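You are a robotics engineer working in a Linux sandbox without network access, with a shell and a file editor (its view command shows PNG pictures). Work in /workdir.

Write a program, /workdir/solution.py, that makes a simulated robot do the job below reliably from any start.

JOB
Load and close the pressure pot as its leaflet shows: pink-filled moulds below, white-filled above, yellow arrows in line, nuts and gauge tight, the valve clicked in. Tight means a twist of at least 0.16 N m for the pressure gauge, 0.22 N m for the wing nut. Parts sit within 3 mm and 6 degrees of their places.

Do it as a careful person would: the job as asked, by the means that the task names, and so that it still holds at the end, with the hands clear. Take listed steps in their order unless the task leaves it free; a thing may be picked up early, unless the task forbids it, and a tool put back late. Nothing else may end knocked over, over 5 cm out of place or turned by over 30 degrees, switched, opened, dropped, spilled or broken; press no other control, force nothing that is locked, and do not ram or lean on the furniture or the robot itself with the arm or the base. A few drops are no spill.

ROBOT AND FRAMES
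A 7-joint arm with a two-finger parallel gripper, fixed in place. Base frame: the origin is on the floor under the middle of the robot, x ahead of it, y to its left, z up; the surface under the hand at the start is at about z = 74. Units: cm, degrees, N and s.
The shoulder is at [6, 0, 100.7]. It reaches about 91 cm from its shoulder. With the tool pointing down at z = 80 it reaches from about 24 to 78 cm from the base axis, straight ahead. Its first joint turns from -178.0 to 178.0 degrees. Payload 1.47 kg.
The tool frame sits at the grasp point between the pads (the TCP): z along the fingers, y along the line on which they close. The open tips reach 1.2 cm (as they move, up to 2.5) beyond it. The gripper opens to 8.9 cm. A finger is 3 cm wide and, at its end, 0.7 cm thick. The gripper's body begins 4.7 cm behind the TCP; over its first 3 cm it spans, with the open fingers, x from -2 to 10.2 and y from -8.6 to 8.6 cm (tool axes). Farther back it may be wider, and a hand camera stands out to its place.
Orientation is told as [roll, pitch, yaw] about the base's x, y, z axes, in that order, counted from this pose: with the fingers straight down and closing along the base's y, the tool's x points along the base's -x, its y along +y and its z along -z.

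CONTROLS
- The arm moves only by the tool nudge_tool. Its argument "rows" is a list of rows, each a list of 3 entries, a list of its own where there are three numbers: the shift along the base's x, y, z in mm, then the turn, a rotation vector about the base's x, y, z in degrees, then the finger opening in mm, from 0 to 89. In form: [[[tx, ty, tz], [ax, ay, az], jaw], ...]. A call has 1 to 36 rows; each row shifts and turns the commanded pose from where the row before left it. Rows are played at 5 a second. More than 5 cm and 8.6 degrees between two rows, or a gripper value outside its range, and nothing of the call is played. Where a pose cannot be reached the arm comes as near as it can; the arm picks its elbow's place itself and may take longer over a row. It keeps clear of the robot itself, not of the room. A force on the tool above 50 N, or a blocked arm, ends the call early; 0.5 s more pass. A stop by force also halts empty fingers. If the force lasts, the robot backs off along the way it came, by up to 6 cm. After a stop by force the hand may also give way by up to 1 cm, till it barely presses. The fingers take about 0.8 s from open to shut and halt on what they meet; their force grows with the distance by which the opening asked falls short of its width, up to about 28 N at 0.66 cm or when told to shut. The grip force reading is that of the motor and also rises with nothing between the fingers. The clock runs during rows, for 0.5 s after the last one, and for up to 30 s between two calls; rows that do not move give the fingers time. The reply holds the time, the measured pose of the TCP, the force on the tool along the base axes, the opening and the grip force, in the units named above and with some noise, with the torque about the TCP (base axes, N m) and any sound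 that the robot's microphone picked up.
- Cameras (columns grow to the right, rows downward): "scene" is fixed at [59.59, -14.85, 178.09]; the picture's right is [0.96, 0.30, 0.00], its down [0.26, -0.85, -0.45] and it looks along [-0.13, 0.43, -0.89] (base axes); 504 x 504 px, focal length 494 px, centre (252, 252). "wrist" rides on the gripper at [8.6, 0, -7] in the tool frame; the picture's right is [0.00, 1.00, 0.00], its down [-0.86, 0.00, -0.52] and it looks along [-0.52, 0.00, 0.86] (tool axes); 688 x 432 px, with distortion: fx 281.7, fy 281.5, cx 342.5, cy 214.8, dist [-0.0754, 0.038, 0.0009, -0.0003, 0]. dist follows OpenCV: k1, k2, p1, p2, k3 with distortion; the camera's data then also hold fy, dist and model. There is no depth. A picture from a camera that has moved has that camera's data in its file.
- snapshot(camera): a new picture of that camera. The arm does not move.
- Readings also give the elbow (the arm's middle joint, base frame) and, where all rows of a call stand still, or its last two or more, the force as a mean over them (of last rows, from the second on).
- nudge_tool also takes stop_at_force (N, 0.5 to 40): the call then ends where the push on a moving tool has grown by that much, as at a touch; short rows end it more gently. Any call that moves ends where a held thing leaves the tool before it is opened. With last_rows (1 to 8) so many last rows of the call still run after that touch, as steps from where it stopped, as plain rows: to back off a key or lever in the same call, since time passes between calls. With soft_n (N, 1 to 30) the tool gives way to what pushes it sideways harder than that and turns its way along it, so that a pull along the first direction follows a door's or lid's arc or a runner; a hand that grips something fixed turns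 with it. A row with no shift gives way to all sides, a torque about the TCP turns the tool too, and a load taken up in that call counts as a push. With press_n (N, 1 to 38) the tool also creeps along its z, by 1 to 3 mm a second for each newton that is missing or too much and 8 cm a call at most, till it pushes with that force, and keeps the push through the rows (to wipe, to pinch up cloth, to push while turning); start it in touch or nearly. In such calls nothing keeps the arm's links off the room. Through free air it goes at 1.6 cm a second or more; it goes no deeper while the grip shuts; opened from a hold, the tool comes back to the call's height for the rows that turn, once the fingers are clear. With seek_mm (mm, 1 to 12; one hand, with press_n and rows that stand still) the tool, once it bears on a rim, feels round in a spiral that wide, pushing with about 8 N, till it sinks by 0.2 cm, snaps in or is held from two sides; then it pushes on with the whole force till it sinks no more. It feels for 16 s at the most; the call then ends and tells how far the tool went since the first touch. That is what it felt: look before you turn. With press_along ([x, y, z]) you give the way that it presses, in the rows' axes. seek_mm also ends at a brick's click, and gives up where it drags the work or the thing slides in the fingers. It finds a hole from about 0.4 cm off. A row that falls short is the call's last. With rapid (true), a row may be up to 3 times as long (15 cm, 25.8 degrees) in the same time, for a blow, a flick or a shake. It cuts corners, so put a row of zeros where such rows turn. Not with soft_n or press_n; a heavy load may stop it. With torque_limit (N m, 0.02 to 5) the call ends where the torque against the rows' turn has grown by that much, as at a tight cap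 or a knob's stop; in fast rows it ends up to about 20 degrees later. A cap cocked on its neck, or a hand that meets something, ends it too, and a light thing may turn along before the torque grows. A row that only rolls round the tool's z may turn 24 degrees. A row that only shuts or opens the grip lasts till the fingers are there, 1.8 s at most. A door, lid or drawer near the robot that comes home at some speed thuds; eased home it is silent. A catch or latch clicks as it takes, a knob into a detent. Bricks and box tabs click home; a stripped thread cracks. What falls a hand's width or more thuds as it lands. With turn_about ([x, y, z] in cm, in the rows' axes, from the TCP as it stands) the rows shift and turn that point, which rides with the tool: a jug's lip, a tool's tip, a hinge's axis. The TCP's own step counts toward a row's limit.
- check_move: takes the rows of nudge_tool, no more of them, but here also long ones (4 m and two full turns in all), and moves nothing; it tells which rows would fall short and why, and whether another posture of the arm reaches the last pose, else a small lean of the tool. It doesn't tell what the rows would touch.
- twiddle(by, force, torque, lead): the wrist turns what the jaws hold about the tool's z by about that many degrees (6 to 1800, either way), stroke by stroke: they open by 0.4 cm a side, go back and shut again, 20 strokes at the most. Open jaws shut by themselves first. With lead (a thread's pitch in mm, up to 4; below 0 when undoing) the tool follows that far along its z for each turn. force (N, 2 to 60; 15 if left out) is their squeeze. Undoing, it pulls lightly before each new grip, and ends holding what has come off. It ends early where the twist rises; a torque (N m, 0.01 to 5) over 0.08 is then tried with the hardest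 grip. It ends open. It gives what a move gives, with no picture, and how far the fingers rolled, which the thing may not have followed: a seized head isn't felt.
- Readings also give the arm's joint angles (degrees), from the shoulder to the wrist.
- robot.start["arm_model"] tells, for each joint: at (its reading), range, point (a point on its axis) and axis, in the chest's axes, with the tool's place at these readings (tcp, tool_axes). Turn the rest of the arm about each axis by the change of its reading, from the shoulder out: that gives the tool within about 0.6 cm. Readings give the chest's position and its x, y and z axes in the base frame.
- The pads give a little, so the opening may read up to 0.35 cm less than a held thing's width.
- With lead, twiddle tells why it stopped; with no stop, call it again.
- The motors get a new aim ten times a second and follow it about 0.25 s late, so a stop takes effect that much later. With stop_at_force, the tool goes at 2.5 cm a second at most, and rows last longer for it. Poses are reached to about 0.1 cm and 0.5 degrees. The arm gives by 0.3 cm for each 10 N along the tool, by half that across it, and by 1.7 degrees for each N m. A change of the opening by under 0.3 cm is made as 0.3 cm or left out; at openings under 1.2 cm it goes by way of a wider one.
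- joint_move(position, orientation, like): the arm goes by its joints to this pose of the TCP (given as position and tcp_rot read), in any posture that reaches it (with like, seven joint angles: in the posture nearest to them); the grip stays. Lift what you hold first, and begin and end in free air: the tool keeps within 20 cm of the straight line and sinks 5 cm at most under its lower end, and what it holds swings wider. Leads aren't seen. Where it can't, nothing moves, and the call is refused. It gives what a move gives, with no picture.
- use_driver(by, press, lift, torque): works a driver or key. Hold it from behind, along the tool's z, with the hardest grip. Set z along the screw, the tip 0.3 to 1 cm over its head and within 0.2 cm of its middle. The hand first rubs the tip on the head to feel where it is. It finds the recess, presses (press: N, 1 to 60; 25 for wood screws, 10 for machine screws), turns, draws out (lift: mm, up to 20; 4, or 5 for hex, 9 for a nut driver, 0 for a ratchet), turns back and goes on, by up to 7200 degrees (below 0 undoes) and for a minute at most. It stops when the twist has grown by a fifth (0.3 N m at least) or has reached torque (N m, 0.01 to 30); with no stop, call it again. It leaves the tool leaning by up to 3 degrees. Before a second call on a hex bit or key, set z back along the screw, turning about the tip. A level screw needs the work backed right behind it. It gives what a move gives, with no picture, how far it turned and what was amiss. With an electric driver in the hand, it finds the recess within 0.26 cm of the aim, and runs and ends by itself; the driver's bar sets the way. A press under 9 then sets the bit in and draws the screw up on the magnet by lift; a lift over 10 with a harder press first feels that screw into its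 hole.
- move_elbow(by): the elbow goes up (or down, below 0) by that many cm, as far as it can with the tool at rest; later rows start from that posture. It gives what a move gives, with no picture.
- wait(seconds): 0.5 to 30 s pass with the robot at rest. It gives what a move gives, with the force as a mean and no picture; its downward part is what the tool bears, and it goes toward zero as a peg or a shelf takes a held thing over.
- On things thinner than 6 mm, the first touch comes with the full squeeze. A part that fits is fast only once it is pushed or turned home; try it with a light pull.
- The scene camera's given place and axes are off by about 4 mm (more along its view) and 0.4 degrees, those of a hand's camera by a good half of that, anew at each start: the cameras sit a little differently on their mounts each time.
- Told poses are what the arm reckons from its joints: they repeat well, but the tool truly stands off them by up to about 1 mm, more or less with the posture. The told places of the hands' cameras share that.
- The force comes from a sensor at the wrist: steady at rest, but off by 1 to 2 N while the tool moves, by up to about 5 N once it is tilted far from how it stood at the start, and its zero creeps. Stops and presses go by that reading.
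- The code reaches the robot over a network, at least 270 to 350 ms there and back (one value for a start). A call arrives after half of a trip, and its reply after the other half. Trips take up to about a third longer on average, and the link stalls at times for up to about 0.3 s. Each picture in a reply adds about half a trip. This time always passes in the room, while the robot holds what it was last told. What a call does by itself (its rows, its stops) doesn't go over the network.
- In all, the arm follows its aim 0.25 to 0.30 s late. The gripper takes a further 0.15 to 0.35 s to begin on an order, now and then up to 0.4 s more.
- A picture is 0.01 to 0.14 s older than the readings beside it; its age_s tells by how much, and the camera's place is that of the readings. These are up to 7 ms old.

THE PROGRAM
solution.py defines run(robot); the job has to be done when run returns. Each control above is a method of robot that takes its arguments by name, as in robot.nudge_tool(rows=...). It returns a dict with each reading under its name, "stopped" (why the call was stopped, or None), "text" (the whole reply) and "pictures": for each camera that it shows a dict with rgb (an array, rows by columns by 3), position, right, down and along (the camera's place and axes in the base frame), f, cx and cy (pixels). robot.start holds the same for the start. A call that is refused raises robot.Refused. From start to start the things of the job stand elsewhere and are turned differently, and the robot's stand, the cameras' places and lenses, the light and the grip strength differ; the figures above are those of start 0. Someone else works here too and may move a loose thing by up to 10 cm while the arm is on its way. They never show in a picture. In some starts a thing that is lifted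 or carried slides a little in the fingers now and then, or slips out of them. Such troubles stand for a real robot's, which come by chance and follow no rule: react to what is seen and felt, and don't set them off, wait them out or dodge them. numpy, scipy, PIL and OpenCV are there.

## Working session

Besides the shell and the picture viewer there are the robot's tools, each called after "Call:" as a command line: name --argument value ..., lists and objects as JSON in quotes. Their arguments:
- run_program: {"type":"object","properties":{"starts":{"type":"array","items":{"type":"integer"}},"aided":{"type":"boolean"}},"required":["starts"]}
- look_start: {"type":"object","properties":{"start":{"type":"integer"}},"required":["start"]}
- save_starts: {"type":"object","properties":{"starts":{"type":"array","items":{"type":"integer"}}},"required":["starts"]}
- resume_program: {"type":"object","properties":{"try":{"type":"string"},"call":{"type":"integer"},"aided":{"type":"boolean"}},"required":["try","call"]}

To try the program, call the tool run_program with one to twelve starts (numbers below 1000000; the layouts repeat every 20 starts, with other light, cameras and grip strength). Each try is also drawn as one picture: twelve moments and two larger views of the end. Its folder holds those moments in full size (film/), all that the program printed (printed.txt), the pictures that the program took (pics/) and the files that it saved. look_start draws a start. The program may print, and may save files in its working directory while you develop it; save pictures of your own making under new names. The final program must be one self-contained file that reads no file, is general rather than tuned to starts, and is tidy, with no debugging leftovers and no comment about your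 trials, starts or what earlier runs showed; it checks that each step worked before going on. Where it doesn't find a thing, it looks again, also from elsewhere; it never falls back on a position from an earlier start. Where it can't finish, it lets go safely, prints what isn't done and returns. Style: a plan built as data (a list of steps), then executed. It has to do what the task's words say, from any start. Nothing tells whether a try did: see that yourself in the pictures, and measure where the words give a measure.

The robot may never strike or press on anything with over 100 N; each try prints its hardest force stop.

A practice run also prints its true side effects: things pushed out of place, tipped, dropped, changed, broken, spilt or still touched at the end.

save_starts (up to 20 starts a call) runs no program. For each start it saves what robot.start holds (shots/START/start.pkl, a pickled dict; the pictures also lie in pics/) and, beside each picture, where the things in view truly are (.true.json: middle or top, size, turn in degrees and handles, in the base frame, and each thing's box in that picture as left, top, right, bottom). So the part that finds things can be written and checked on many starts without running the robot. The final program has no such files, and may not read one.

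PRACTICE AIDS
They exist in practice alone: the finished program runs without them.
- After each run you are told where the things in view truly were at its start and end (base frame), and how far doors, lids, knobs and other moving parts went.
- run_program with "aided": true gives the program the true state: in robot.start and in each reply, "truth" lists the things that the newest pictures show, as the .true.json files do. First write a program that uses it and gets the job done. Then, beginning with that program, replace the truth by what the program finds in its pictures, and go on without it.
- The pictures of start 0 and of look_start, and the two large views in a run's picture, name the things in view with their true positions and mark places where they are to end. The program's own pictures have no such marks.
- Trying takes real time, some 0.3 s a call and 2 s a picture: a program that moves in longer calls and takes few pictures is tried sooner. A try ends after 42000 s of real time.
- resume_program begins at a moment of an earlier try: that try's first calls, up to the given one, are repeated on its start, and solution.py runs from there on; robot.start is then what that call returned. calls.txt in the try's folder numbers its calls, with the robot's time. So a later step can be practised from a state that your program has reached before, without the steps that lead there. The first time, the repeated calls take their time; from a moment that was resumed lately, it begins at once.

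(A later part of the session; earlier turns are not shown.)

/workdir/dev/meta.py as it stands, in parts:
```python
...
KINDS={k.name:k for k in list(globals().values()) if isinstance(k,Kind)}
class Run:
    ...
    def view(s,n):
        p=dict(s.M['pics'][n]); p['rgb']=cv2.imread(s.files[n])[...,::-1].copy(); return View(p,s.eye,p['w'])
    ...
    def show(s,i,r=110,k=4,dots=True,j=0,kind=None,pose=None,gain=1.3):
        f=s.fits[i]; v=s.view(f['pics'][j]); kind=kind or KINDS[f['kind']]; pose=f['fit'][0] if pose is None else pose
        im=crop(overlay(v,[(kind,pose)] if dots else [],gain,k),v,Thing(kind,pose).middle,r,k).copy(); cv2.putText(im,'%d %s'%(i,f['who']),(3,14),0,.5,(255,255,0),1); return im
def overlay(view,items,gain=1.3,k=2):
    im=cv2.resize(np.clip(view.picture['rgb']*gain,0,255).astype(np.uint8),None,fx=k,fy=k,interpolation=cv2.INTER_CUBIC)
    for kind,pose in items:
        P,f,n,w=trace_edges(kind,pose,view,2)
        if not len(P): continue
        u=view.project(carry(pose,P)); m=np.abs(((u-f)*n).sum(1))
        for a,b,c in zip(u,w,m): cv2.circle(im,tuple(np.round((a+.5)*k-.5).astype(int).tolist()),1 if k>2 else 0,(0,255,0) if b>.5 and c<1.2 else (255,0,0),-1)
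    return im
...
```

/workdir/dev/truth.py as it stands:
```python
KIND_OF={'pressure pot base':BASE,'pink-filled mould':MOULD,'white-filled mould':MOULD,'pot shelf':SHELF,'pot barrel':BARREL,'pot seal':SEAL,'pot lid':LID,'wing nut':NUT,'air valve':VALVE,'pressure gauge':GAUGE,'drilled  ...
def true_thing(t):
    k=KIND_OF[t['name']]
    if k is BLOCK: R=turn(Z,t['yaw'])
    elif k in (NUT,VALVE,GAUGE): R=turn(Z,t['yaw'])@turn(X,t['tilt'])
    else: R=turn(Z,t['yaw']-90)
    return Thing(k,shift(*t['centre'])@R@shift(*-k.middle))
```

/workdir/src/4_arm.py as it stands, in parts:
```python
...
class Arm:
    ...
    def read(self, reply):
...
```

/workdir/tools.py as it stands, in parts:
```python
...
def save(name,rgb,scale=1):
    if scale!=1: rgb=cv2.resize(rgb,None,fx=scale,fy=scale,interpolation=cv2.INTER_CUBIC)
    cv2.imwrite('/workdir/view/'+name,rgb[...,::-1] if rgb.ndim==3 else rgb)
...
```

```bash
cd /workdir && cat src/4_arm.py src/3_parts.py
```

```text
# ---------------------------------------------------------------- the arm

class Chain:
    """Kinematics of the arm. The third joint is held, which keeps the elbow up.

    The first joint is kept from turning far back, where the stand has a mast.
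    """

    def __init__(self, start):
        model = start['arm_model']
        chest = shift(*start['chest position'])
        chest[:3, :3] = Rotation.from_matrix(np.transpose(start['chest axes'])).as_matrix()
        self.tool = shift(*model['tcp'])
        self.tool[:3, :3] = Rotation.from_matrix(np.transpose(model['tool_axes'])).as_matrix()
        self.tool = chest @ self.tool
        self.at, self.limits = np.array(model['at']), np.array(model['range'])
        self.points = carry(chest, np.array(model['point']))
        self.axes = unit(np.array(model['axis']) @ chest[:3, :3].T)
        self.shoulder = self.points[0]
        self.limits[0] = np.clip(self.limits[0], -108, 108)
        bends = np.tile(self.at, (180, 1))
        bends[:, 3] = np.linspace(*self.limits[3], 180)
        self.limits[3, 0] = bends[length(self.forward(bends)[1][:, 5] - self.shoulder).argmax(), 3]

    def forward(self, joints):
        """Tool poses, joint places and joint axes for each row of joint angles."""
        angles = np.radians(joints - self.at)[..., None, None]
        cross = np.cross(np.eye(3), self.axes[:, None])
        steps = np.tile(np.eye(4), joints.shape + (1, 1))
        steps[..., :3, :3] = np.eye(3) + np.sin(angles) * cross + (1 - np.cos(angles)) * (cross @ cross)
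        steps[..., :3, 3] = self.points - (steps[..., :3, :3] @ self.points[..., None])[..., 0]
        for joint in range(1, 7):
            steps[:, joint] = steps[:, joint - 1] @ steps[:, joint]
        places = (steps[..., :3, :3] @ self.points[..., None])[..., 0] + place_of(steps)
        return steps[:, 6] @ self.tool, places, (steps[..., :3, :3] @ self.axes[..., None])[..., 0]

    def first_guess(self, poses):
        joints = np.tile([0.0, 20, 0, 80, 0, 60, 0], (len(poses), 1))
        joints[:, 0] = heading(place_of(poses) - 24.7 * poses[:, :3, 2] - self.shoulder)
        tool = self.forward(joints)[0]
        wanted, given = poses[:, :3, 2], tool[:, :3, 2]
        swing = unit(np.cross(wanted, given)) * angle_between(wanted, given)[:, None]
        joints[:, 6] = heading((inverse(tool) @ spin(swing) @ poses)[:, :3, 0])
        return joints

    def solve(self, poses, near=None):
        """Joint angles for tool poses, and the degrees that each posture has to spare (below 0: out of reach)."""
        joints = self.first_guess(poses) if near is None else np.tile(near, (len(poses), 1)).astype(float)
        miss = np.zeros(len(poses))
        busy = np.arange(len(poses))
        for _ in range(40):
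            tool, places, axes = self.forward(joints[busy])
            twist = rotation_vector(poses[busy, :3, :3] @ np.swapaxes(tool[:, :3, :3], 1, 2))
            error = np.c_[place_of(poses[busy]) - place_of(tool), 20 * np.radians(twist)]
            slopes = np.concatenate([np.cross(axes, place_of(tool)[:, None] - places), 20 * axes], 2)
            slopes[:, 2] = 0
            gram = np.swapaxes(slopes, 1, 2) @ slopes + 0.5 * np.eye(6)
            step = np.degrees(slopes @ np.linalg.solve(gram, error[..., None]))[..., 0]
            joints[busy] += step * np.minimum(1, 20 / (np.abs(step).max(1, keepdims=True) + 1e-9))
            joints[:, 3] = np.maximum(joints[:, 3], self.limits[3, 0] + 3)
            miss[busy] = length(error)
            busy = busy[miss[busy] > 0.01]
            if not len(busy):
                break
        if near is None:
            joints[:, 6] = wrapped(joints[:, 6])
        return joints, np.where(miss < 0.05, self.spare(joints), -1.0)

    def spare(self, joints):
        return np.minimum(joints - self.limits[:, 0], self.limits[:, 1] - joints).min(-1)


class Arm:
    """The robot's controls. Keeps the commanded pose (`aim`) beside the measured one (`pose`).

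    `excess` is how much too high the robot tells its poses; it is taken off all of them.
    """

    def __init__(self, robot):
        self.robot = robot
        self.chain = Chain(robot.start)
        self.jaw, self.lost_hold, self.excess = WIDE_OPEN, False, 0.0
        self.read(robot.start)
        self.aim = self.pose

    def read(self, reply):
        self.pose = shift(*(reply['position'] - self.excess * Z))
        self.pose[:3, :3] = Rotation.from_euler('xyz', reply['tcp_rot'], degrees=True).as_matrix() @ HAND_DOWN[:3, :3]
        self.joints = np.array(reply['joint angles'], float)
        self.force, self.torque = np.array(reply['ft_force']), np.array(reply['ft_torque'])
        self.width = reply['grip_width']
        self.stopped = reply.get('stopped')
        self.text = reply.get('text', '')
        self.lost_hold = self.lost_hold or 'left the tool' in self.text

    def correct_height(self, excess):
        self.excess += excess
        self.pose, self.aim = raised(self.pose, -excess), raised(self.aim, -excess)

    def follow(self, poses, **options):
        """Goes through the poses, one row each. True if no stop came on the way."""
        for first in range(0, len(poses), 36):
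            part = np.array(poses[first:first + 36])
            before = np.concatenate([[self.aim], part[:-1]])
            shifts, turns = 10 * (place_of(part) - place_of(before)), rotation_vector(part @ inverse(before))
            rows = [[s.round(4).tolist(), t.round(5).tolist(), 10 * float(self.jaw)] for s, t in zip(shifts, turns)]
            self.read(self.robot.nudge_tool(rows=rows, **options))
            self.aim = self.pose if self.stopped or 'press_n' in options else part[-1]
            if self.stopped:
                return False
        return True

    def steps_to(self, start, goal, step=3.0):
        turning = length(rotation_vector(goal @ inverse(start)))
        return between(start, goal, int(max(apart(start, goal) / step, turning / 7)) + 1)

    def go(self, goal, step=3.0, **options):
        return self.follow(self.steps_to(self.aim, goal, step), **options)

    def close_in(self, goal, step=3.0, **options):
        """Like `go`, but makes up for what the measured pose lacks of the commanded one."""
        return self.go(goal @ inverse(self.pose) @ self.aim, step, **options)

    def push_down(self, goal, force):
        """Pushes down toward the goal step by step, making up for how the arm gives sideways.

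        Ends there, at the force, or once a part that has clicked bears firmly, and then eases off.
        """
        for _ in range(25):
            x, y, z = place_of(goal - self.pose)
            if self.force[2] > force or z > 0 or not self.go(shift(x, y, -0.22) @ self.aim):
                break
            if 'snap' in self.text:
                force = min(force, self.force[2] + 7)
        self.go(self.pose, 1.0)

    def swing(self, goal, joints):
        """Goes to the goal by the joints. True if no stop came on the way."""
        angles = Rotation.from_matrix((goal @ HAND_DOWN)[:3, :3]).as_euler('xyz', degrees=True)
        position = place_of(raised(goal, self.excess))
        self.read(self.robot.joint_move(position=position.tolist(), orientation=angles.tolist(), like=joints.tolist()))
        self.aim = self.pose if self.stopped else goal
        return not self.stopped

    def set_jaw(self, opening):
        self.jaw = float(np.clip(opening, 0, WIDE_OPEN))
        self.follow([self.aim])
        self.lost_hold = False

    def rest(self, seconds=0.5):
        self.read(self.robot.wait(seconds=seconds))

    def picture(self):
        picture = self.robot.snapshot(camera='wrist')['pictures']['wrist']
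        return dict(picture, position=picture['position'] - self.excess * Z)


# ---------------------------------------------------------------- the parts

Grip = namedtuple('Grip', 'pose width opening squeeze cost final')
"""A way to hold a part: the tool's pose in the part's frame, the jaws' openings, and whether it serves to fit it."""

Thread = namedtuple('Thread', 'pitch free most')
"""A thread's pitch, and the degrees that it surely turns freely and at the most."""

UPRIGHT = np.eye(4)
ALL_ROUND = range(0, 360, 15)


def pinches(point, width, opening, yaws, tilts, reach, rest=UPRIGHT, squeeze=0.0, cost=0.0, final=True, offset=0.0):
    """Grips from above on a resting part, with the fingertips `reach` lower than the pinched point.

    At yaw 0 the jaws close along y; a tilt above 0 leans the hand so that its camera comes on top.
    """
    grips = []
    for yaw, tilt in zip(*grid(yaws, tilts)):
        sine, cosine = abs(np.sin(np.radians(tilt))), np.cos(np.radians(tilt))
        depth = min(reach / (sine + cosine), PAD_HALF)
        on_pad = shift(np.sign(tilt) * (PAD_HALF - depth) + offset, 0, depth - tip_reach(width))
        pose = inverse(rest) @ shift(*point) @ turn(Z, yaw) @ turn(Y, tilt) @ HAND_DOWN @ on_pad
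        grips.append(Grip(pose, width, opening, squeeze, cost + abs(tilt) / (60 if tilt > 0 else 40), final))
    return grips


def wall_pinches(radius, height, width, opening, reach):
    grips = pinches((0, radius, height), width, opening, (0, 180), (0, 20, 40, -45), reach)
    return [grip._replace(pose=turn(Z, yaw) @ grip.pose, final=grip.cost < 0.5) for yaw in ALL_ROUND for grip in grips]


class Kind:
    """A kind of thing. Its origin is the middle of its underside as assembled, with z up.

    `rests` are the ways in which it may lie on the table, `tumbles` those that only a fall leads to, and `stages`
    those in which it can be put down. `period` is the turn about z after which it is the same again (0: any).
    """

    def __init__(self, name, solids, grips=(), period=360, rests=(UPRIGHT,), stages=None, thread=None, tumbles=()):
        self.name, self.solids, self.grips, self.period, self.thread = name, solids, grips, period, thread
        self.rests, self.lies, self.stages = rests, rests + tumbles, stages or rests + tumbles
        self.skin = skin_of(solids, 0.15)
        self.rough_skin = skin_of(solids, 0.7)
        self.middle = (self.skin.min(0) + self.skin.max(0)) / 2
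        self.radius = length(self.skin - self.middle).max()
        self.small = self.radius < 3.5


STUDS = [(5.8, 7.8), (-5.8, -7.8), (-5.8, 7.8), (5.8, -7.8)]
PLATE_TOP, DISC_TOP, STUD_TOP, SHELF_TOP, LID_TOP, PORT_TOP = 1.05, 1.72, 10.8, 3.0, 0.5, 1.95
TRAY_X, TRAY_FLOOR, PORT_Y, VALVE_HEIGHT = 3.3, 1.83, 4.6, 3.85
LEGS = [(x, y) for x in (1.6, -1.6) for y in (5.7, -5.7)]


def tray_rims(z):
    return [Solid(oval(2.36, 4.56, x), z, z + 0.3, 'black', 'dark', oval(2.1, 4.3, x)) for x in (TRAY_X, -TRAY_X)]


def lying(height, angle=90):
    return shift(z=height) @ turn(X, angle)


BASE = Kind(
    'base',
    [Solid(rectangle(-8, 9.2, 9.2), 0, PLATE_TOP, 'blue', 'blue', flat=True),
     Solid(arrow(7.76, 9.17), PLATE_TOP, PLATE_TOP + 0.02, 'yellow', 'yellow'),
     Solid(circle(6.9), PLATE_TOP, DISC_TOP, 'grey')] + tray_rims(DISC_TOP)
    + [Solid(circle(0.74, x, y), DISC_TOP, DISC_TOP + 0.3, 'black', 'dark', circle(0.44, x, y)) for x, y in LEGS]
    + [Solid(circle(0.4, x, y), PLATE_TOP, STUD_TOP) for x, y in STUDS])
FILLS = (1.9, -1.9)
ACROSS = dict(width=3.85, opening=4.7, yaws=(90, 270), squeeze=3.45)
MOULD_ON_SIDE, MOULD_OVERTURNED = shift(z=1.88) @ turn(Y, 90), shift(z=1.52) @ turn(Y, 180)


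def mould_solids(bottom):
    return ([Solid(oval(1.88, 4.11, power=3.55), bottom, 1.52, 'magenta', 'magenta')]
            + [Solid(side * egg(1.55, 1.35, 0.09, 1.9), 1.53, 1.56, 'fill', 'green') for side in (1, -1)])


MOULD_IN_TRAY = Kind('mould', mould_solids(0.35))
MOULD = Kind(
    'mould', mould_solids(0),
    [grip for y in (0, 2.5, -2.5)
     for grip in pinches((0, y, 1.1), tilts=(0, 15, 30), reach=0.6, cost=abs(y) / 5, **ACROSS)]
    + pinches((0, 0, 1.0), tilts=(-25, 30, 45), reach=0.8, final=False, **ACROSS)
    + [grip for rest in (UPRIGHT, MOULD_OVERTURNED)
       for grip in pinches((0, 0, 1.0), 8.25, WIDE_OPEN, (0, 180), (0, 20, 40, 52, 60), 0.8, rest, 7.8, 2, False)],
    180, tumbles=(MOULD_ON_SIDE, MOULD_OVERTURNED))
SHELF = Kind(
    'shelf',
    [Solid(circle(6.6), SHELF_TOP - 0.3, SHELF_TOP, 'white', 'blue', flat=True),
     Solid(circle(0.62), SHELF_TOP, 5.7, 'black', 'dark')] + tray_rims(SHELF_TOP)
    + [Solid(circle(0.35, x, y), 0, SHELF_TOP - 0.3) for x, y in LEGS],
    pinches((0, 0, 4.9), 1.25, 3.0, ALL_ROUND, (0, 15, 30), 1.2), 180)
BARREL = Kind(
    'barrel', [Solid(circle(7.6), 0, 7.5, 'glass', 'glass', circle(7.0))], wall_pinches(7.25, 6.6, 0.72, 2.2, 1.0), 0)
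BARREL_OVERTURNED = lying(7.5, 180)
SEAL = Kind(
    'seal', [Solid(circle(8.2), 0, 1.08, 'red', 'red', circle(6.88), flat=True)],
    wall_pinches(7.5, 0.7, 1.42, 2.8, 0.55), 0)
LID = Kind(
    'lid',
    [Solid(rectangle(-8, 8, 9.2), 0, LID_TOP, 'blue', 'blue', flat=True),
     Solid(arrow(6.52, 7.93), LID_TOP, LID_TOP + 0.02, 'yellow', 'yellow'),
     Solid(circle(1.18), LID_TOP, 2.8, 'black', 'yellow')]
    + [Solid(circle(0.9, 0, y), LID_TOP, PORT_TOP, 'brass', 'yellow', circle(0.38, 0, y), True)
       for y in (PORT_Y, -PORT_Y)]
    + [Solid(circle(0.48, x, y), LID_TOP - 0.02, LID_TOP, None, 'yellow') for x, y in STUDS],
    pinches((0, 0, 2.0), 2.37, 3.8, ALL_ROUND, (0, 15, 30), 1.2))
WING = np.array([(0.71, 0.23), (1.72, 0.78), (1.88, 1.87), (1.74, 2.1), (1.5, 2.18), (1.0, 2.17), (0.71, 1.33)])
NUT_FLAT, NUT_PROPPED, VALVE_FLAT, GAUGE_FLAT = lying(0.8), lying(1.25, 120), lying(1.1), lying(2.1)
NUT = Kind(
    'wing nut',
    [Solid(circle(0.8), 0, 1.2, 'steel', 'shiny', circle(0.42))]
    + [Solid(WING, -0.195, 0.195, 'steel', 'shiny', frame=turn(Z, yaw) @ turn(X, 90)) for yaw in (0, 180)],
    pinches((0, 0, 0.8), 1.6, 3.0, (0, 180), (0,), 0.55) + pinches((0, 0, 0.8), 1.6, 3.0, (0, 180), (15, 30), 0.6)
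    + pinches((0, -1.85, 0.8), 3.8, 5.0, (90, 270), (-25, 0, 20, 35, 48), 0.67, NUT_FLAT, final=False)
    + pinches((0, -1.95, 0.8), 3.8, 5.0, (90,), (60,), 0.67, NUT_FLAT, final=False)
    + pinches((0, -1.72, 0.8), 3.8, 5.0, (270,), (62,), 0.67, NUT_FLAT, final=False)
    + pinches((0, -1.1, 0.8), 2.2, 3.6, (0, 180), (0,), 0.67, NUT_FLAT, cost=0.7, final=False)
    + pinches((0, -1.65, 0.36), 3.8, 5.0, (90, 270), (-20, 0, 20), 0.23, NUT_PROPPED, cost=1.5, final=False),
    180, (UPRIGHT, NUT_FLAT, NUT_PROPPED), (UPRIGHT, NUT_FLAT), Thread(0.125, 1900, 3600))
VALVE = Kind(
    'valve',
    [Solid(circle(0.35), 0, 1.05, 'brass', 'yellow'), Solid(circle(0.86), 1.05, 2.3, 'brass', 'yellow'),
     Solid(circle(1.08), 2.3, VALVE_HEIGHT, 'red', 'red')],
    pinches((0, -3.05, 1.1), 2.17, 3.6, (90, 270), (52, 58), 0.95, VALVE_FLAT)
    + pinches((0, -3.05, 1.1), 2.17, 3.6, (90, 270), (45,), 0.95, VALVE_FLAT, cost=1)
    + pinches((0, -3.05, 1.1), 2.17, 3.6, (90, 270), (-30, -15, 0, 15, 30), 0.95, VALVE_FLAT, final=False)
    + pinches((0, -1.95, 1.1), 3.9, 5.1, (0, 180), (0, 20, 35, 50), 0.95, VALVE_FLAT, cost=0.7, final=False),
    0, (VALVE_FLAT,))
GAUGE = Kind(
    'gauge',
    [Solid(circle(0.35), 0, 0.9, None, 'yellow'), Solid(circle(0.65), 0.9, 1.8, 'brass'),
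     Solid(circle(2.1), 1.8, 3.68, 'black', 'dark'), Solid(circle(1.86), 3.68, 3.7, 'white', 'light')],
    pinches((0, 0, 2.9), 4.12, 5.4, ALL_ROUND, (0, 15, 30, 45), 1.0)
    + pinches((0, -2.75, 2.1), 4.12, 5.4, (90, 270), (-30, -15, 0, 15, 30, 45, 58), 1.1, GAUGE_FLAT, cost=0.3),
    0, (UPRIGHT, GAUGE_FLAT, lying(3.7, 180)), (GAUGE_FLAT,), Thread(0.1, 800, 2200))
BLOCK = Kind('drilled block', [Solid(rectangle(-6, 6, 2.5), 0, 1.8, 'wood', 'wood')], period=180)
LEAFLET = Kind('leaflet', [Solid(rectangle(0, 30, 21), 0, 0.04, 'white', 'paper', frame=turn(Y, -62))])


class Seat:
    """A part's place in the pot, told from the part in the seat `support`.

    `depth` is how far the part goes down between close neighbours, `lean` how far it may lean there,
    and `any_yaw` lets it be turned any way.
    """

    def __init__(self, kind, support, place, depth, lean=3, any_yaw=False, pink=False):
        self.kind, self.support, self.place, self.depth = kind, support, shift(*place), depth
        self.lean, self.period, self.pink = lean, 0 if any_yaw else kind.period, pink


BASE_SEAT = Seat(BASE, None, (0, 0, 0), 0)
LOWER_TRAYS = [Seat(MOULD, BASE_SEAT, (x, 0, DISC_TOP), 0.3, 8, pink=True) for x in (-TRAY_X, TRAY_X)]
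SHELF_SEAT = Seat(SHELF, BASE_SEAT, (0, 0, DISC_TOP), 0.3)
UPPER_TRAYS = [Seat(MOULD, SHELF_SEAT, (x, 0, SHELF_TOP), 0.3, 8) for x in (-TRAY_X, TRAY_X)]
BARREL_SEAT = Seat(BARREL, BASE_SEAT, (0, 0, 1.15), 5.2)
SEAL_SEAT = Seat(SEAL, BASE_SEAT, (0, 0, 7.95), 0.7)
LID_SEAT = Seat(LID, BASE_SEAT, (0, 0, 9.12), 1.7)
NUT_SEATS = [Seat(NUT, LID_SEAT, (x, y, 1.36), 0.35, 10, any_yaw=True) for x, y in STUDS]
VALVE_PORT = Seat(VALVE, LID_SEAT, (0, PORT_Y, 1.36), 0.6, 17)
VALVE_HOME = Seat(VALVE, LID_SEAT, (0, PORT_Y, 0.88), 1.1, 5)
GAUGE_PORT = Seat(GAUGE, LID_SEAT, (0, -PORT_Y, 1.45), 0.5, 10)


class Thing:
    """One thing. `seat` is set once it sits in the pot, `fallen` while it may not lie flat on the table."""

    def __init__(self, kind, pose=None):
        self.kind, self.pose, self.seat, self.fallen = kind, pose, None, False
        self.pinkness = self.turned = 0.0

    @property
    def middle(self):
        return carry(self.pose, self.kind.middle[None])[0]

    @property
    def lowest(self):
        return carry(self.pose, self.kind.skin)[:, 2].min()

    @property
    def askew(self):
        return all(abs(self.pose[2, 2] - rest[2, 2]) > 0.1 for rest in self.kind.rests)

    @property
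    def at_rest(self):
        return self.lowest < TABLE + 0.35 and not self.askew

    @property
    def way_in(self):
        """The side from which the fingers come: from above, but along the axis of a ring."""
        return self.pose[:3, 2] if self.kind.solids[0].ring else Z

    @property
    def pink(self):
        return self.pinkness > 0.25
```

```bash
cd /workdir && cat src/8_scene.py; cat dev/meta.py
```

```text
# ---------------------------------------------------------------- keeping track of things

INVENTORY = ((BASE, 1), (LEAFLET, 1), (LID, 1), (SHELF, 1), (SEAL, 1), (BARREL, 1), (MOULD, 4), (GAUGE, 1), (VALVE, 1),
             (NUT, 4), (BLOCK, 1))
WORK_AREA = (-25, -60), (105, 100)
TALL = BASE, LEAFLET, SHELF, BARREL
IN_BLOCK = 0.9
PROOF_NEEDED = {NUT: 0.44, MOULD: 0.22, VALVE: 0.22}


def same_lie(one, other):
    """Whether two poses differ by little but a roll about their z axis."""
    return apart(one, other) < 0.4 and angle_between(one[:3, 2], other[:3, 2]) < 8


class Scene:
    """Where things are, and the looking that keeps this true. `hints` are places where a missing kind may be."""

    def __init__(self, arm, mover):
        self.arm, self.mover, self.eye, self.table, self.hints = arm, mover, None, None, {}
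        self.things = [Thing(kind) for kind, count in INVENTORY for _ in range(count)]
        self.base = self.things[0]
        self.base.seat = BASE_SEAT

    def known(self, *left_out):
        return [thing for thing in self.things if thing.pose is not None and thing not in left_out]

    def loose(self, kind):
        return [thing for thing in self.things if thing.kind is kind and not thing.seat]

    def pot(self):
        return [thing for thing in self.things if thing.seat]

    def occupant(self, seat):
        return next((thing for thing in self.things if thing.seat is seat), None)

    def seat_pose(self, seat):
        """Where a seat is, also while its support is still missing."""
        support = self.occupant(seat.support)
        return (support.pose if support else self.seat_pose(seat.support)) @ seat.place

    def relief(self, *left_out):
        return Relief(self.known(*left_out))

    def view(self):
        return View(self.arm.picture(), self.eye, self.arm.width)

    def look(self, target, distance, slant=0, side=0):
        """Takes the empty hand to where its camera sees the target."""
        relief = self.relief()
        self.mover.travel(self.mover.viewpoint(target, distance, relief, slant, side), relief, opening=WIDE_OPEN)
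        return self.view()

    def overview(self, reach, count):
        """Pictures of the whole table, from an arc high over it."""
        pictures = []
        for angle in np.linspace(-30, 95, count):
            pose = (shift(*self.mover.chain.shoulder[:2]) @ turn(Z, angle) @ shift(reach, 0, TABLE + 32)
                    @ turn(Z, 180) @ turn(Y, 31) @ HAND_DOWN)
            self.mover.travel(pose, self.relief(), opening=WIDE_OPEN)
            pictures.append(self.arm.picture())
        self.eye = self.eye or Eye(pictures)
        return [View(picture, self.eye, WIDE_OPEN) for picture in pictures]

    def search_table(self, wanted):
        """Finds the wanted things anywhere on the table, looking again from elsewhere if need be."""
        for reach, count in ((51, 6), (60, 7), (42, 5)):
            wanted = self.find(wanted, self.overview(reach, count), *WORK_AREA, 0.4)
            if all(thing.pose is not None for thing in self.things if thing.kind in TALL):
                wanted = [thing for thing in wanted if not self.follow_hints(thing)]
            if not wanted:
                break
        return wanted

    def follow_hints(self, thing):
        """Looks more closely where a missing thing may be. True if it is there."""
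        hints, found = self.hints.get(thing.kind, []), False
        for hint in hints:
            if not found and 35 < length((hint - self.mover.chain.shoulder)[:2]) < 90:
                with suppress(Trouble):
                    view, span = self.look(hint, 24 + thing.kind.radius), 6 + thing.kind.radius
                    found = not self.find([thing], [view], hint - span, hint + span, 0.2)
        self.hints[thing.kind] = hints
        return found

    def taken(self, candidate, others):
        """Whether another thing is known to be where the candidate would be."""
        return any(length(carry(other.pose, other.kind.rough_skin)[:, :2] - candidate.middle[:2]).min() < 0.7
                   for other in others if {candidate.kind, other.kind} != {GAUGE, BLOCK})

    def settle(self, kind, pose, views):
        """Fits a thing that rests on the table, or a gauge that may stand in the drilled block."""
        floors = (0, IN_BLOCK) if kind is GAUGE and pose[2, 2] > 0.9 else (0,)
        fits = [fit_resting(kind, raised(pose, floor), views, reaches=(5, 3, 2, 2)) for floor in floors]
        return max(fits, key=lambda fit: fit.support)

    def find(self, wanted, views, low, high, cell):
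        """Looks for the wanted things in a part of the table, and gives those that are not there."""
        missing = list(wanted)
        for kind, count in INVENTORY:
            if not any(thing.kind is kind for thing in missing) or kind is LEAFLET and self.base in missing:
                continue
            yaws = None
            if kind is LEAFLET:
                yaws = heading(self.base.middle - self.mover.chain.shoulder) + np.arange(-60, 61, 3)
            top, candidates = TopMap(views, low, high, cell), []
            for rest in range(len(kind.rests)):
                for score, pose in top.search(kind, rest, 3 * count, yaws=yaws):
                    if score > 0.15:
                        fit = self.settle(kind, pose, views)
                        candidates.append((score * fit.support * min(fit.samples / 60, 1), Thing(kind, fit.pose)))
            candidates.sort(key=lambda pair: -pair[0])
            enough = PROOF_NEEDED.get(kind, 0.17)
            for worth, candidate in candidates:
                seekers = [thing for thing in missing if thing.kind is kind]
                if seekers and worth > enough and not self.taken(candidate, self.known(*missing)):
                    thing = min(seekers, key=lambda t: 0 if t.pose is None else length(t.middle - candidate.middle))
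                    self.adopt(thing, candidate.pose, views)
                    missing.remove(thing)
            same = [thing for thing in self.known(*missing) if thing.kind is kind]
            self.hints[kind] = [candidate.middle for _, candidate in candidates if not self.taken(candidate, same)][:3]
        return missing

    def adopt(self, thing, pose, views):
        """Notes where a thing was found, and for a mould that shows its filling, the colour of that."""
        if thing.kind is MOULD and pose[2, 2] > 0.9:
            fills = carry(pose, np.vstack([at_height(circle(0.6, 0, y), 1.6) for y in FILLS]))
            before = thing.pinkness if thing.pose is not None and apart(thing.pose, pose) < 1 else 0.0
            thing.pinkness = max([before] + [view.share('pink', fills) or 0 for view in views])
        thing.pose, thing.fallen = pose, False

    def survey(self):
        """Finds all things, and the part of the table that they span."""
        missing = [thing for thing in self.search_table(self.things) if thing.kind is not BLOCK]
        if missing:
            raise Trouble('could not find: ' + ', '.join(thing.kind.name for thing in missing))
        points = np.vstack([carry(thing.pose, thing.kind.rough_skin) for thing in self.known()])
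        self.table = cv2.convexHull(points[points[:, 2] < TABLE + 2, :2].astype(np.float32))

    def calibrate(self):
        """Measures the base from several sides, and with it how the camera sits on the hand."""
        views = [self.look(place_of(self.base.pose) + 2 * Z, distance, slant, side) for slant, side, distance in
                 ((0, 0, 27), (30, -90, 27), (30, 90, 27), (-15, 45, 25), (30, 0, 24))]
        fit = fit_edges(BASE, self.base.pose, views, reaches=(8, 6, 4, 2.5, 2, 2), calibrate=True)
        if fit.support < 0.7 or apart(fit.pose, self.base.pose) > 1.2:
            self.eye.mount = np.eye(4)
            raise Trouble('could not measure the base')
        self.base.pose = fit.pose

    def gone(self, thing, view):
        """Whether the view shows that a thing is no longer where it was."""
        view = view.without(other for other in self.known(thing) if other.middle[2] > thing.middle[2] + 0.3)
        if view.share('table', thing.middle[None]) is None:
            return False
        fit = fit_resting(thing.kind, thing.pose, [view], 0.5, reaches=(6, 3, 2))
        return fit.samples > 30 and fit.support < 0.25

    def locate(self, thing):
        """Measures a loose thing from close by, and makes sure of its neighbours. Searches if it has moved."""
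        over_pot = not thing.seat and length((thing.middle - self.base.middle)[:2]) < 10
        if (over_pot or thing.fallen) and self.search_round(thing, thing.middle) and thing.fallen:
            return
        for side in (0, 60, -60, 30):
            expected = thing.middle
            view = self.look(expected, 16 + 0.9 * thing.kind.radius, abs(side) / 4, side)
            near = [other for other in self.known(thing) if length(other.middle - expected) < 14 + other.kind.radius]
            moved = [other for other in near if not other.seat and other.kind is not LEAFLET and self.gone(other, view)]
            span = 12 + thing.kind.radius
            missing = self.find([thing] + moved, [view], expected - span, expected + span, 0.2)
            if missing:
                missing = self.search_table(missing)
                if thing in missing:
                    break
            elif length(thing.middle - expected) < 3:
                return
        places = [] if thing.seat else [thing.middle, self.base.middle] + self.hints.get(thing.kind, [])
        if not any(self.search_round(thing, place) for place in places):
            raise Trouble(f'could not find the {thing.kind.name}')

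    def search_round(self, thing, middle):
        """Looks for a loose thing near a place, however it lies: on the table, on the pot or askew on other things."""
        kind, floors = thing.kind, [0]
        if length((middle - self.base.middle)[:2]) < 22:
            floors += [PLATE_TOP, DISC_TOP] + [self.occupant(seat).pose[2, 3] + top - TABLE for seat, top in
                                               ((SHELF_SEAT, SHELF_TOP), (LID_SEAT, LID_TOP)) if self.occupant(seat)]
        alike = [other for other in self.known(thing)
                 if other.kind in (kind, LEAFLET) or (kind, other.kind) == (NUT, GAUGE)]
        views = [self.look(middle, 22 + kind.radius, slant, side).without(alike)
                 for slant, side in ((0, 0), (28, -70), (28, 70))]
        top = TopMap(views, middle - 14, middle + 14, 0.2)
        level = [fit_resting(kind, pose, views) for floor in floors for rest in range(len(kind.lies))
                 for score, pose in top.search(kind, rest, 2, floor) if score > 0.15]
        fits = level + [fit_edges(kind, pose, views, FREE, None, (10, 7, 4, 2.5, 2))
                        for pose in [thing.pose, *search_askew(kind, views, middle, 14)]]
        poses, relief = np.array([fit.pose for fit in fits]), self.relief(thing)
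        layers = [colour_layers(kind, view, 0.5) for view in views]
        colours = np.minimum(colour_match(kind, poses @ shift(*kind.middle), views, layers), 1.1)
        skins = carry(poses, kind.rough_skin)
        afloat = (relief.margin(skins) > 0.5) & (skins[..., 2].min(1) > TABLE + 0.7)
        worths = np.array([fit.support * min(fit.samples / 100, 1) for fit in fits]) + colours / 2 - afloat
        worths[len(level):] -= 0.08
        best = worths.argmax()
        if kind is NUT:
            twins = [i for i, fit in enumerate(level) if fit.support > 0.45 and same_lie(fit.pose, fits[best].pose)]
            best = max(twins or [best], key=lambda index: worths[index])
        if worths.max() < 0.6 or fits[best].support < 0.45:
            return False
        found = Thing(kind, fits[best].pose if kind.period else unrolled(fits[best].pose))
        sunk = relief.height(found.middle[None]) - found.lowest
        self.adopt(thing, raised(found.pose, sunk if 0 < sunk < 0.35 else max(TABLE - found.lowest, 0)), views)
        thing.fallen = best >= len(level) or not thing.at_rest
        return True

    def uncovered(self, thing, views):
        """The views without what stands higher than a thing."""
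        higher = [other for other in self.known(thing)
                  if other.kind is not LEAFLET and other.pose[2, 3] > thing.pose[2, 3] + 0.3]
        return [view.without(higher) for view in views]

    def move_pot(self, part, pose):
        """Notes a new pose of one part of the pot; after more than a slight change the others go along."""
        change, skin = pose @ inverse(part.pose), carry(part.pose, part.kind.rough_skin)
        for thing in self.pot() if length(carry(change, skin) - skin).max() > 0.3 else [part]:
            thing.pose = change @ thing.pose

    def track_pot(self, seat, views):
        """Brings the pose of the part in a seat up to date. False if the views don't show it there."""
        part = self.occupant(seat)
        fit = fit_resting(part.kind, part.pose, self.uncovered(part, views), 0.25)
        if fit.support > 0.45:
            self.move_pot(part, fit.pose)
        return fit.support > 0.27 or fit.samples < 40

    def find_pot(self):
        """Makes sure of where the pot stands, by its lid or else by its base, and searches if it has moved."""
        part = self.occupant(LID_SEAT) or self.base
        for _ in range(3):
            views = [self.look(place_of(part.pose), 30, 20, side) for side in (-60, 60)]
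            if self.track_pot(part.seat, views):
                return
            middle, views = place_of(part.pose), [view.without(self.known(*self.pot())) for view in views]
            pose = TopMap(views, middle - 24, middle + 24, 0.3).search(part.kind, 0, floor=middle[2] - TABLE)[0][1]
            self.move_pot(part, fit_resting(part.kind, pose, views).pose)
        raise Trouble('could not find the pot')

    def inspect(self, thing, support=None):
        """Measures a part on the pot from two sides, and with it the part in the seat `support`."""
        views = [self.look(thing.middle, 17 + thing.kind.radius, 25, side) for side in (-60, 60)]
        if support and not self.track_pot(support, views):
            raise Trouble('the pot has moved')
        kind = MOULD_IN_TRAY if thing.kind is MOULD else thing.kind
        return fit_edges(kind, thing.pose, self.uncovered(thing, views), FREE)


import glob,pickle
exec(open('/workdir/dev/truth.py').read())
KINDS={k.name:k for k in list(globals().values()) if isinstance(k,Kind)}
class Run:
    def __init__(s,name):
        s.d=sorted(glob.glob(f'/workdir/runs/{name}*'),key=len)[0]; s.M=pickle.load(open(s.d+'/meta.pkl','rb')); s.fits=s.M['fits']
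        s.files=dict(zip(sorted(s.M['pics'])[::-1],sorted(glob.glob(s.d+'/pics/*_wrist.png'),key=lambda f:int(f.split('/')[-1].split('_')[0]))[::-1]))
        s.eye=Eye.__new__(Eye); s.eye.__dict__.update(s.M['eye'])
    def view(s,n):
        p=dict(s.M['pics'][n]); p['rgb']=cv2.imread(s.files[n])[...,::-1].copy(); return View(p,s.eye,p['w'])
    def truth(s,n,kind=None): return [true_thing(t) for t in s.M['pics'][n]['truth'] if t['name'] in KIND_OF and (kind is None or KIND_OF[t['name']] is kind)]
    def show(s,i,r=110,k=4,dots=True,j=0,kind=None,pose=None,gain=1.3):
        f=s.fits[i]; v=s.view(f['pics'][j]); kind=kind or KINDS[f['kind']]; pose=f['fit'][0] if pose is None else pose
        im=crop(overlay(v,[(kind,pose)] if dots else [],gain,k),v,Thing(kind,pose).middle,r,k).copy(); cv2.putText(im,'%d %s'%(i,f['who']),(3,14),0,.5,(255,255,0),1); return im
def overlay(view,items,gain=1.3,k=2):
    im=cv2.resize(np.clip(view.picture['rgb']*gain,0,255).astype(np.uint8),None,fx=k,fy=k,interpolation=cv2.INTER_CUBIC)
    for kind,pose in items:
        P,f,n,w=trace_edges(kind,pose,view,2)
        if not len(P): continue
        u=view.project(carry(pose,P)); m=np.abs(((u-f)*n).sum(1))
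        for a,b,c in zip(u,w,m): cv2.circle(im,tuple(np.round((a+.5)*k-.5).astype(int).tolist()),1 if k>2 else 0,(0,255,0) if b>.5 and c<1.2 else (255,0,0),-1)
    return im
def crop(im,view,point,r,k=2):
    x,y=((view.project(np.array([point]))[0]+.5)*k).astype(int); im=cv2.copyMakeBorder(im,r,r,r,r,cv2.BORDER_CONSTANT); return im[max(y,0):y+2*r,max(x,0):x+2*r]
```

```bash
cd /workdir && cat > /tmp/a.py <<'E'
exec(open('/workdir/dev/meta.py').read())
R=Run('036_start938')
ims=[R.show(i,j=j,r=130,k=4) for i,j in ((166,0),(167,0),(169,0),(169,1),(173,0),(173,1),(178,0),(178,1))]
ims2=[R.show(i,j=j,r=130,k=4,dots=False) for i,j in ((166,0),(167,0),(169,0),(169,1),(173,0),(173,1),(178,0),(178,1))]
T.save('a.png',np.vstack([np.hstack(ims[:4]),np.hstack(ims2[:4]),np.hstack(ims[4:]),np.hstack(ims2[4:])]))
E
cat /tmp/a.py | dev/v; grep -n "^STEP 25" runs/036_start938/log.txt
```

```text
1951:STEP 25 screw the gauge tight call 1265 t2458 cpu102 mb278
```

View /workdir/view/a.png

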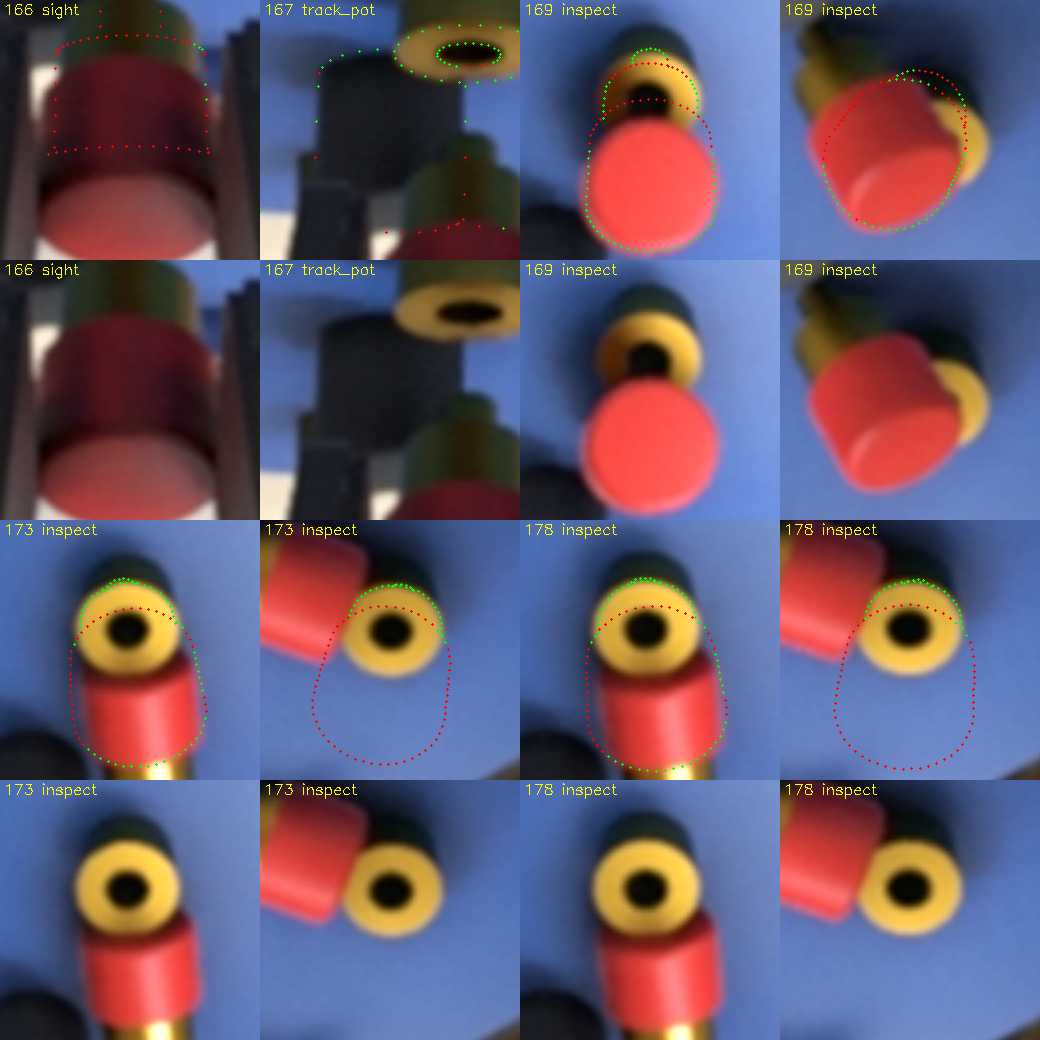

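```bash
cd /workdir && cat > /tmp/a.py <<'E'
exec(open('/workdir/dev/meta.py').read())
R=Run('036_start938'); G=Run('036_start942')
def full(R,i,j=0):
    f=R.fits[i]; v=R.view(f['pics'][j]); return overlay(v,[(KINDS[f['kind']],f['fit'][0])],1.3,2)[200:760,400:980]
gi=[i for i,f in enumerate(G.fits) if f['kind']=='valve' and f['who'] in('sight','pick')]
print(gi,[G.fits[i]['who'] for i in gi])
T.save('a.png',np.vstack([np.hstack([full(R,i) for i in (164,165,166)]),np.hstack([full(G,i) for i in gi[-3:]])]))
E
cat /tmp/a.py | dev/v; grep -h "sight valve" runs/03[3-6]_*/log.txt | awk '{print $5}' | sort | uniq -c | awk '{printf "%s:%s ",$2,$1}'; echo; grep -h "inspect valve" runs/03[3-6]_*/log.txt | awk '{print $6}' | sort | uniq -c | awk '{printf "%s:%s ",$2,$1}'; echo; for k in gauge "wing nut" mould shelf barrel seal lid; do echo "== $k sight"; grep -h "sight $k" runs/03[3-6]_*/log.txt | grep -o " s[01]\.[0-9]" | sort | uniq -c | awk '{printf "%s:%s ",$2,$1}'; echo;  echo "== $k inspect"; grep -h "inspect $k" runs/03[3-6]_*/log.txt | grep -o " s[01]\.[0-9]" | sort | uniq -c | awk '{printf "%s:%s ",$2,$1}'; echo; done
```

```text
[132, 133, 134] ['pick', 'sight', 'sight']
s0.08:1 s0.16:1 s0.19:1 s0.32:1 s0.43:1 s0.45:1 s0.48:1 s0.49:1 s0.52:1 s0.56:1 s0.57:1 s0.58:1 s0.59:1 s0.63:2 s0.65:1 s0.66:2 s0.68:1 s0.71:5 s0.72:2 s0.73:3 s0.74:2 s0.76:1 s0.77:3 s0.78:2 s0.79:3 s0.80:1 s0.82:1 s0.83:2 s0.84:1 s0.85:2 s0.88:1 s0.93:1 
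:65 s0.48:1 s0.49:1 s0.50:1 s0.51:1 s0.56:1 s0.73:1 s0.74:1 s0.75:3 s0.76:5 s0.77:2 s0.78:6 s0.79:7 s0.80:9 s0.81:13 s0.82:4 s0.83:2 s0.84:1 s0.86:1 s0.88:1 s0.89:1 s0.93:1 s0.94:1 s0.99:1 
== gauge sight
s0.0:1 s0.2:1 s0.3:1 s0.4:4 s0.5:5 s0.6:3 s0.7:10 s0.8:19 s0.9:4 
== gauge inspect

== wing nut sight
s0.3:1 s0.4:2 s0.5:8 s0.6:19 s0.7:36 s0.8:80 s0.9:43 
== wing nut inspect

== mould sight
s0.2:3 s0.3:7 s0.4:30 s0.5:38 s0.6:31 s0.7:39 s0.8:39 s0.9:2 
== mould inspect
s0.6:1 s0.7:17 s0.8:33 s0.9:41 
== shelf sight
s0.1:1 s0.6:4 s0.7:22 s0.8:16 s0.9:6 
== shelf inspect
s0.7:17 s0.8:6 
== barrel sight
s0.5:4 s0.6:26 s0.7:14 s0.8:2 
== barrel inspect
s0.6:4 s0.7:19 
== seal sight
s0.0:1 s0.2:1 s0.3:4 s0.4:7 s0.5:11 s0.6:18 s0.7:10 
== seal inspect
s0.8:5 s0.9:16 s1.0:2 
== lid sight
s0.5:1 s0.7:1 s0.8:8 s0.9:37 
== lid inspect
s0.8:3 s0.9:20 
```

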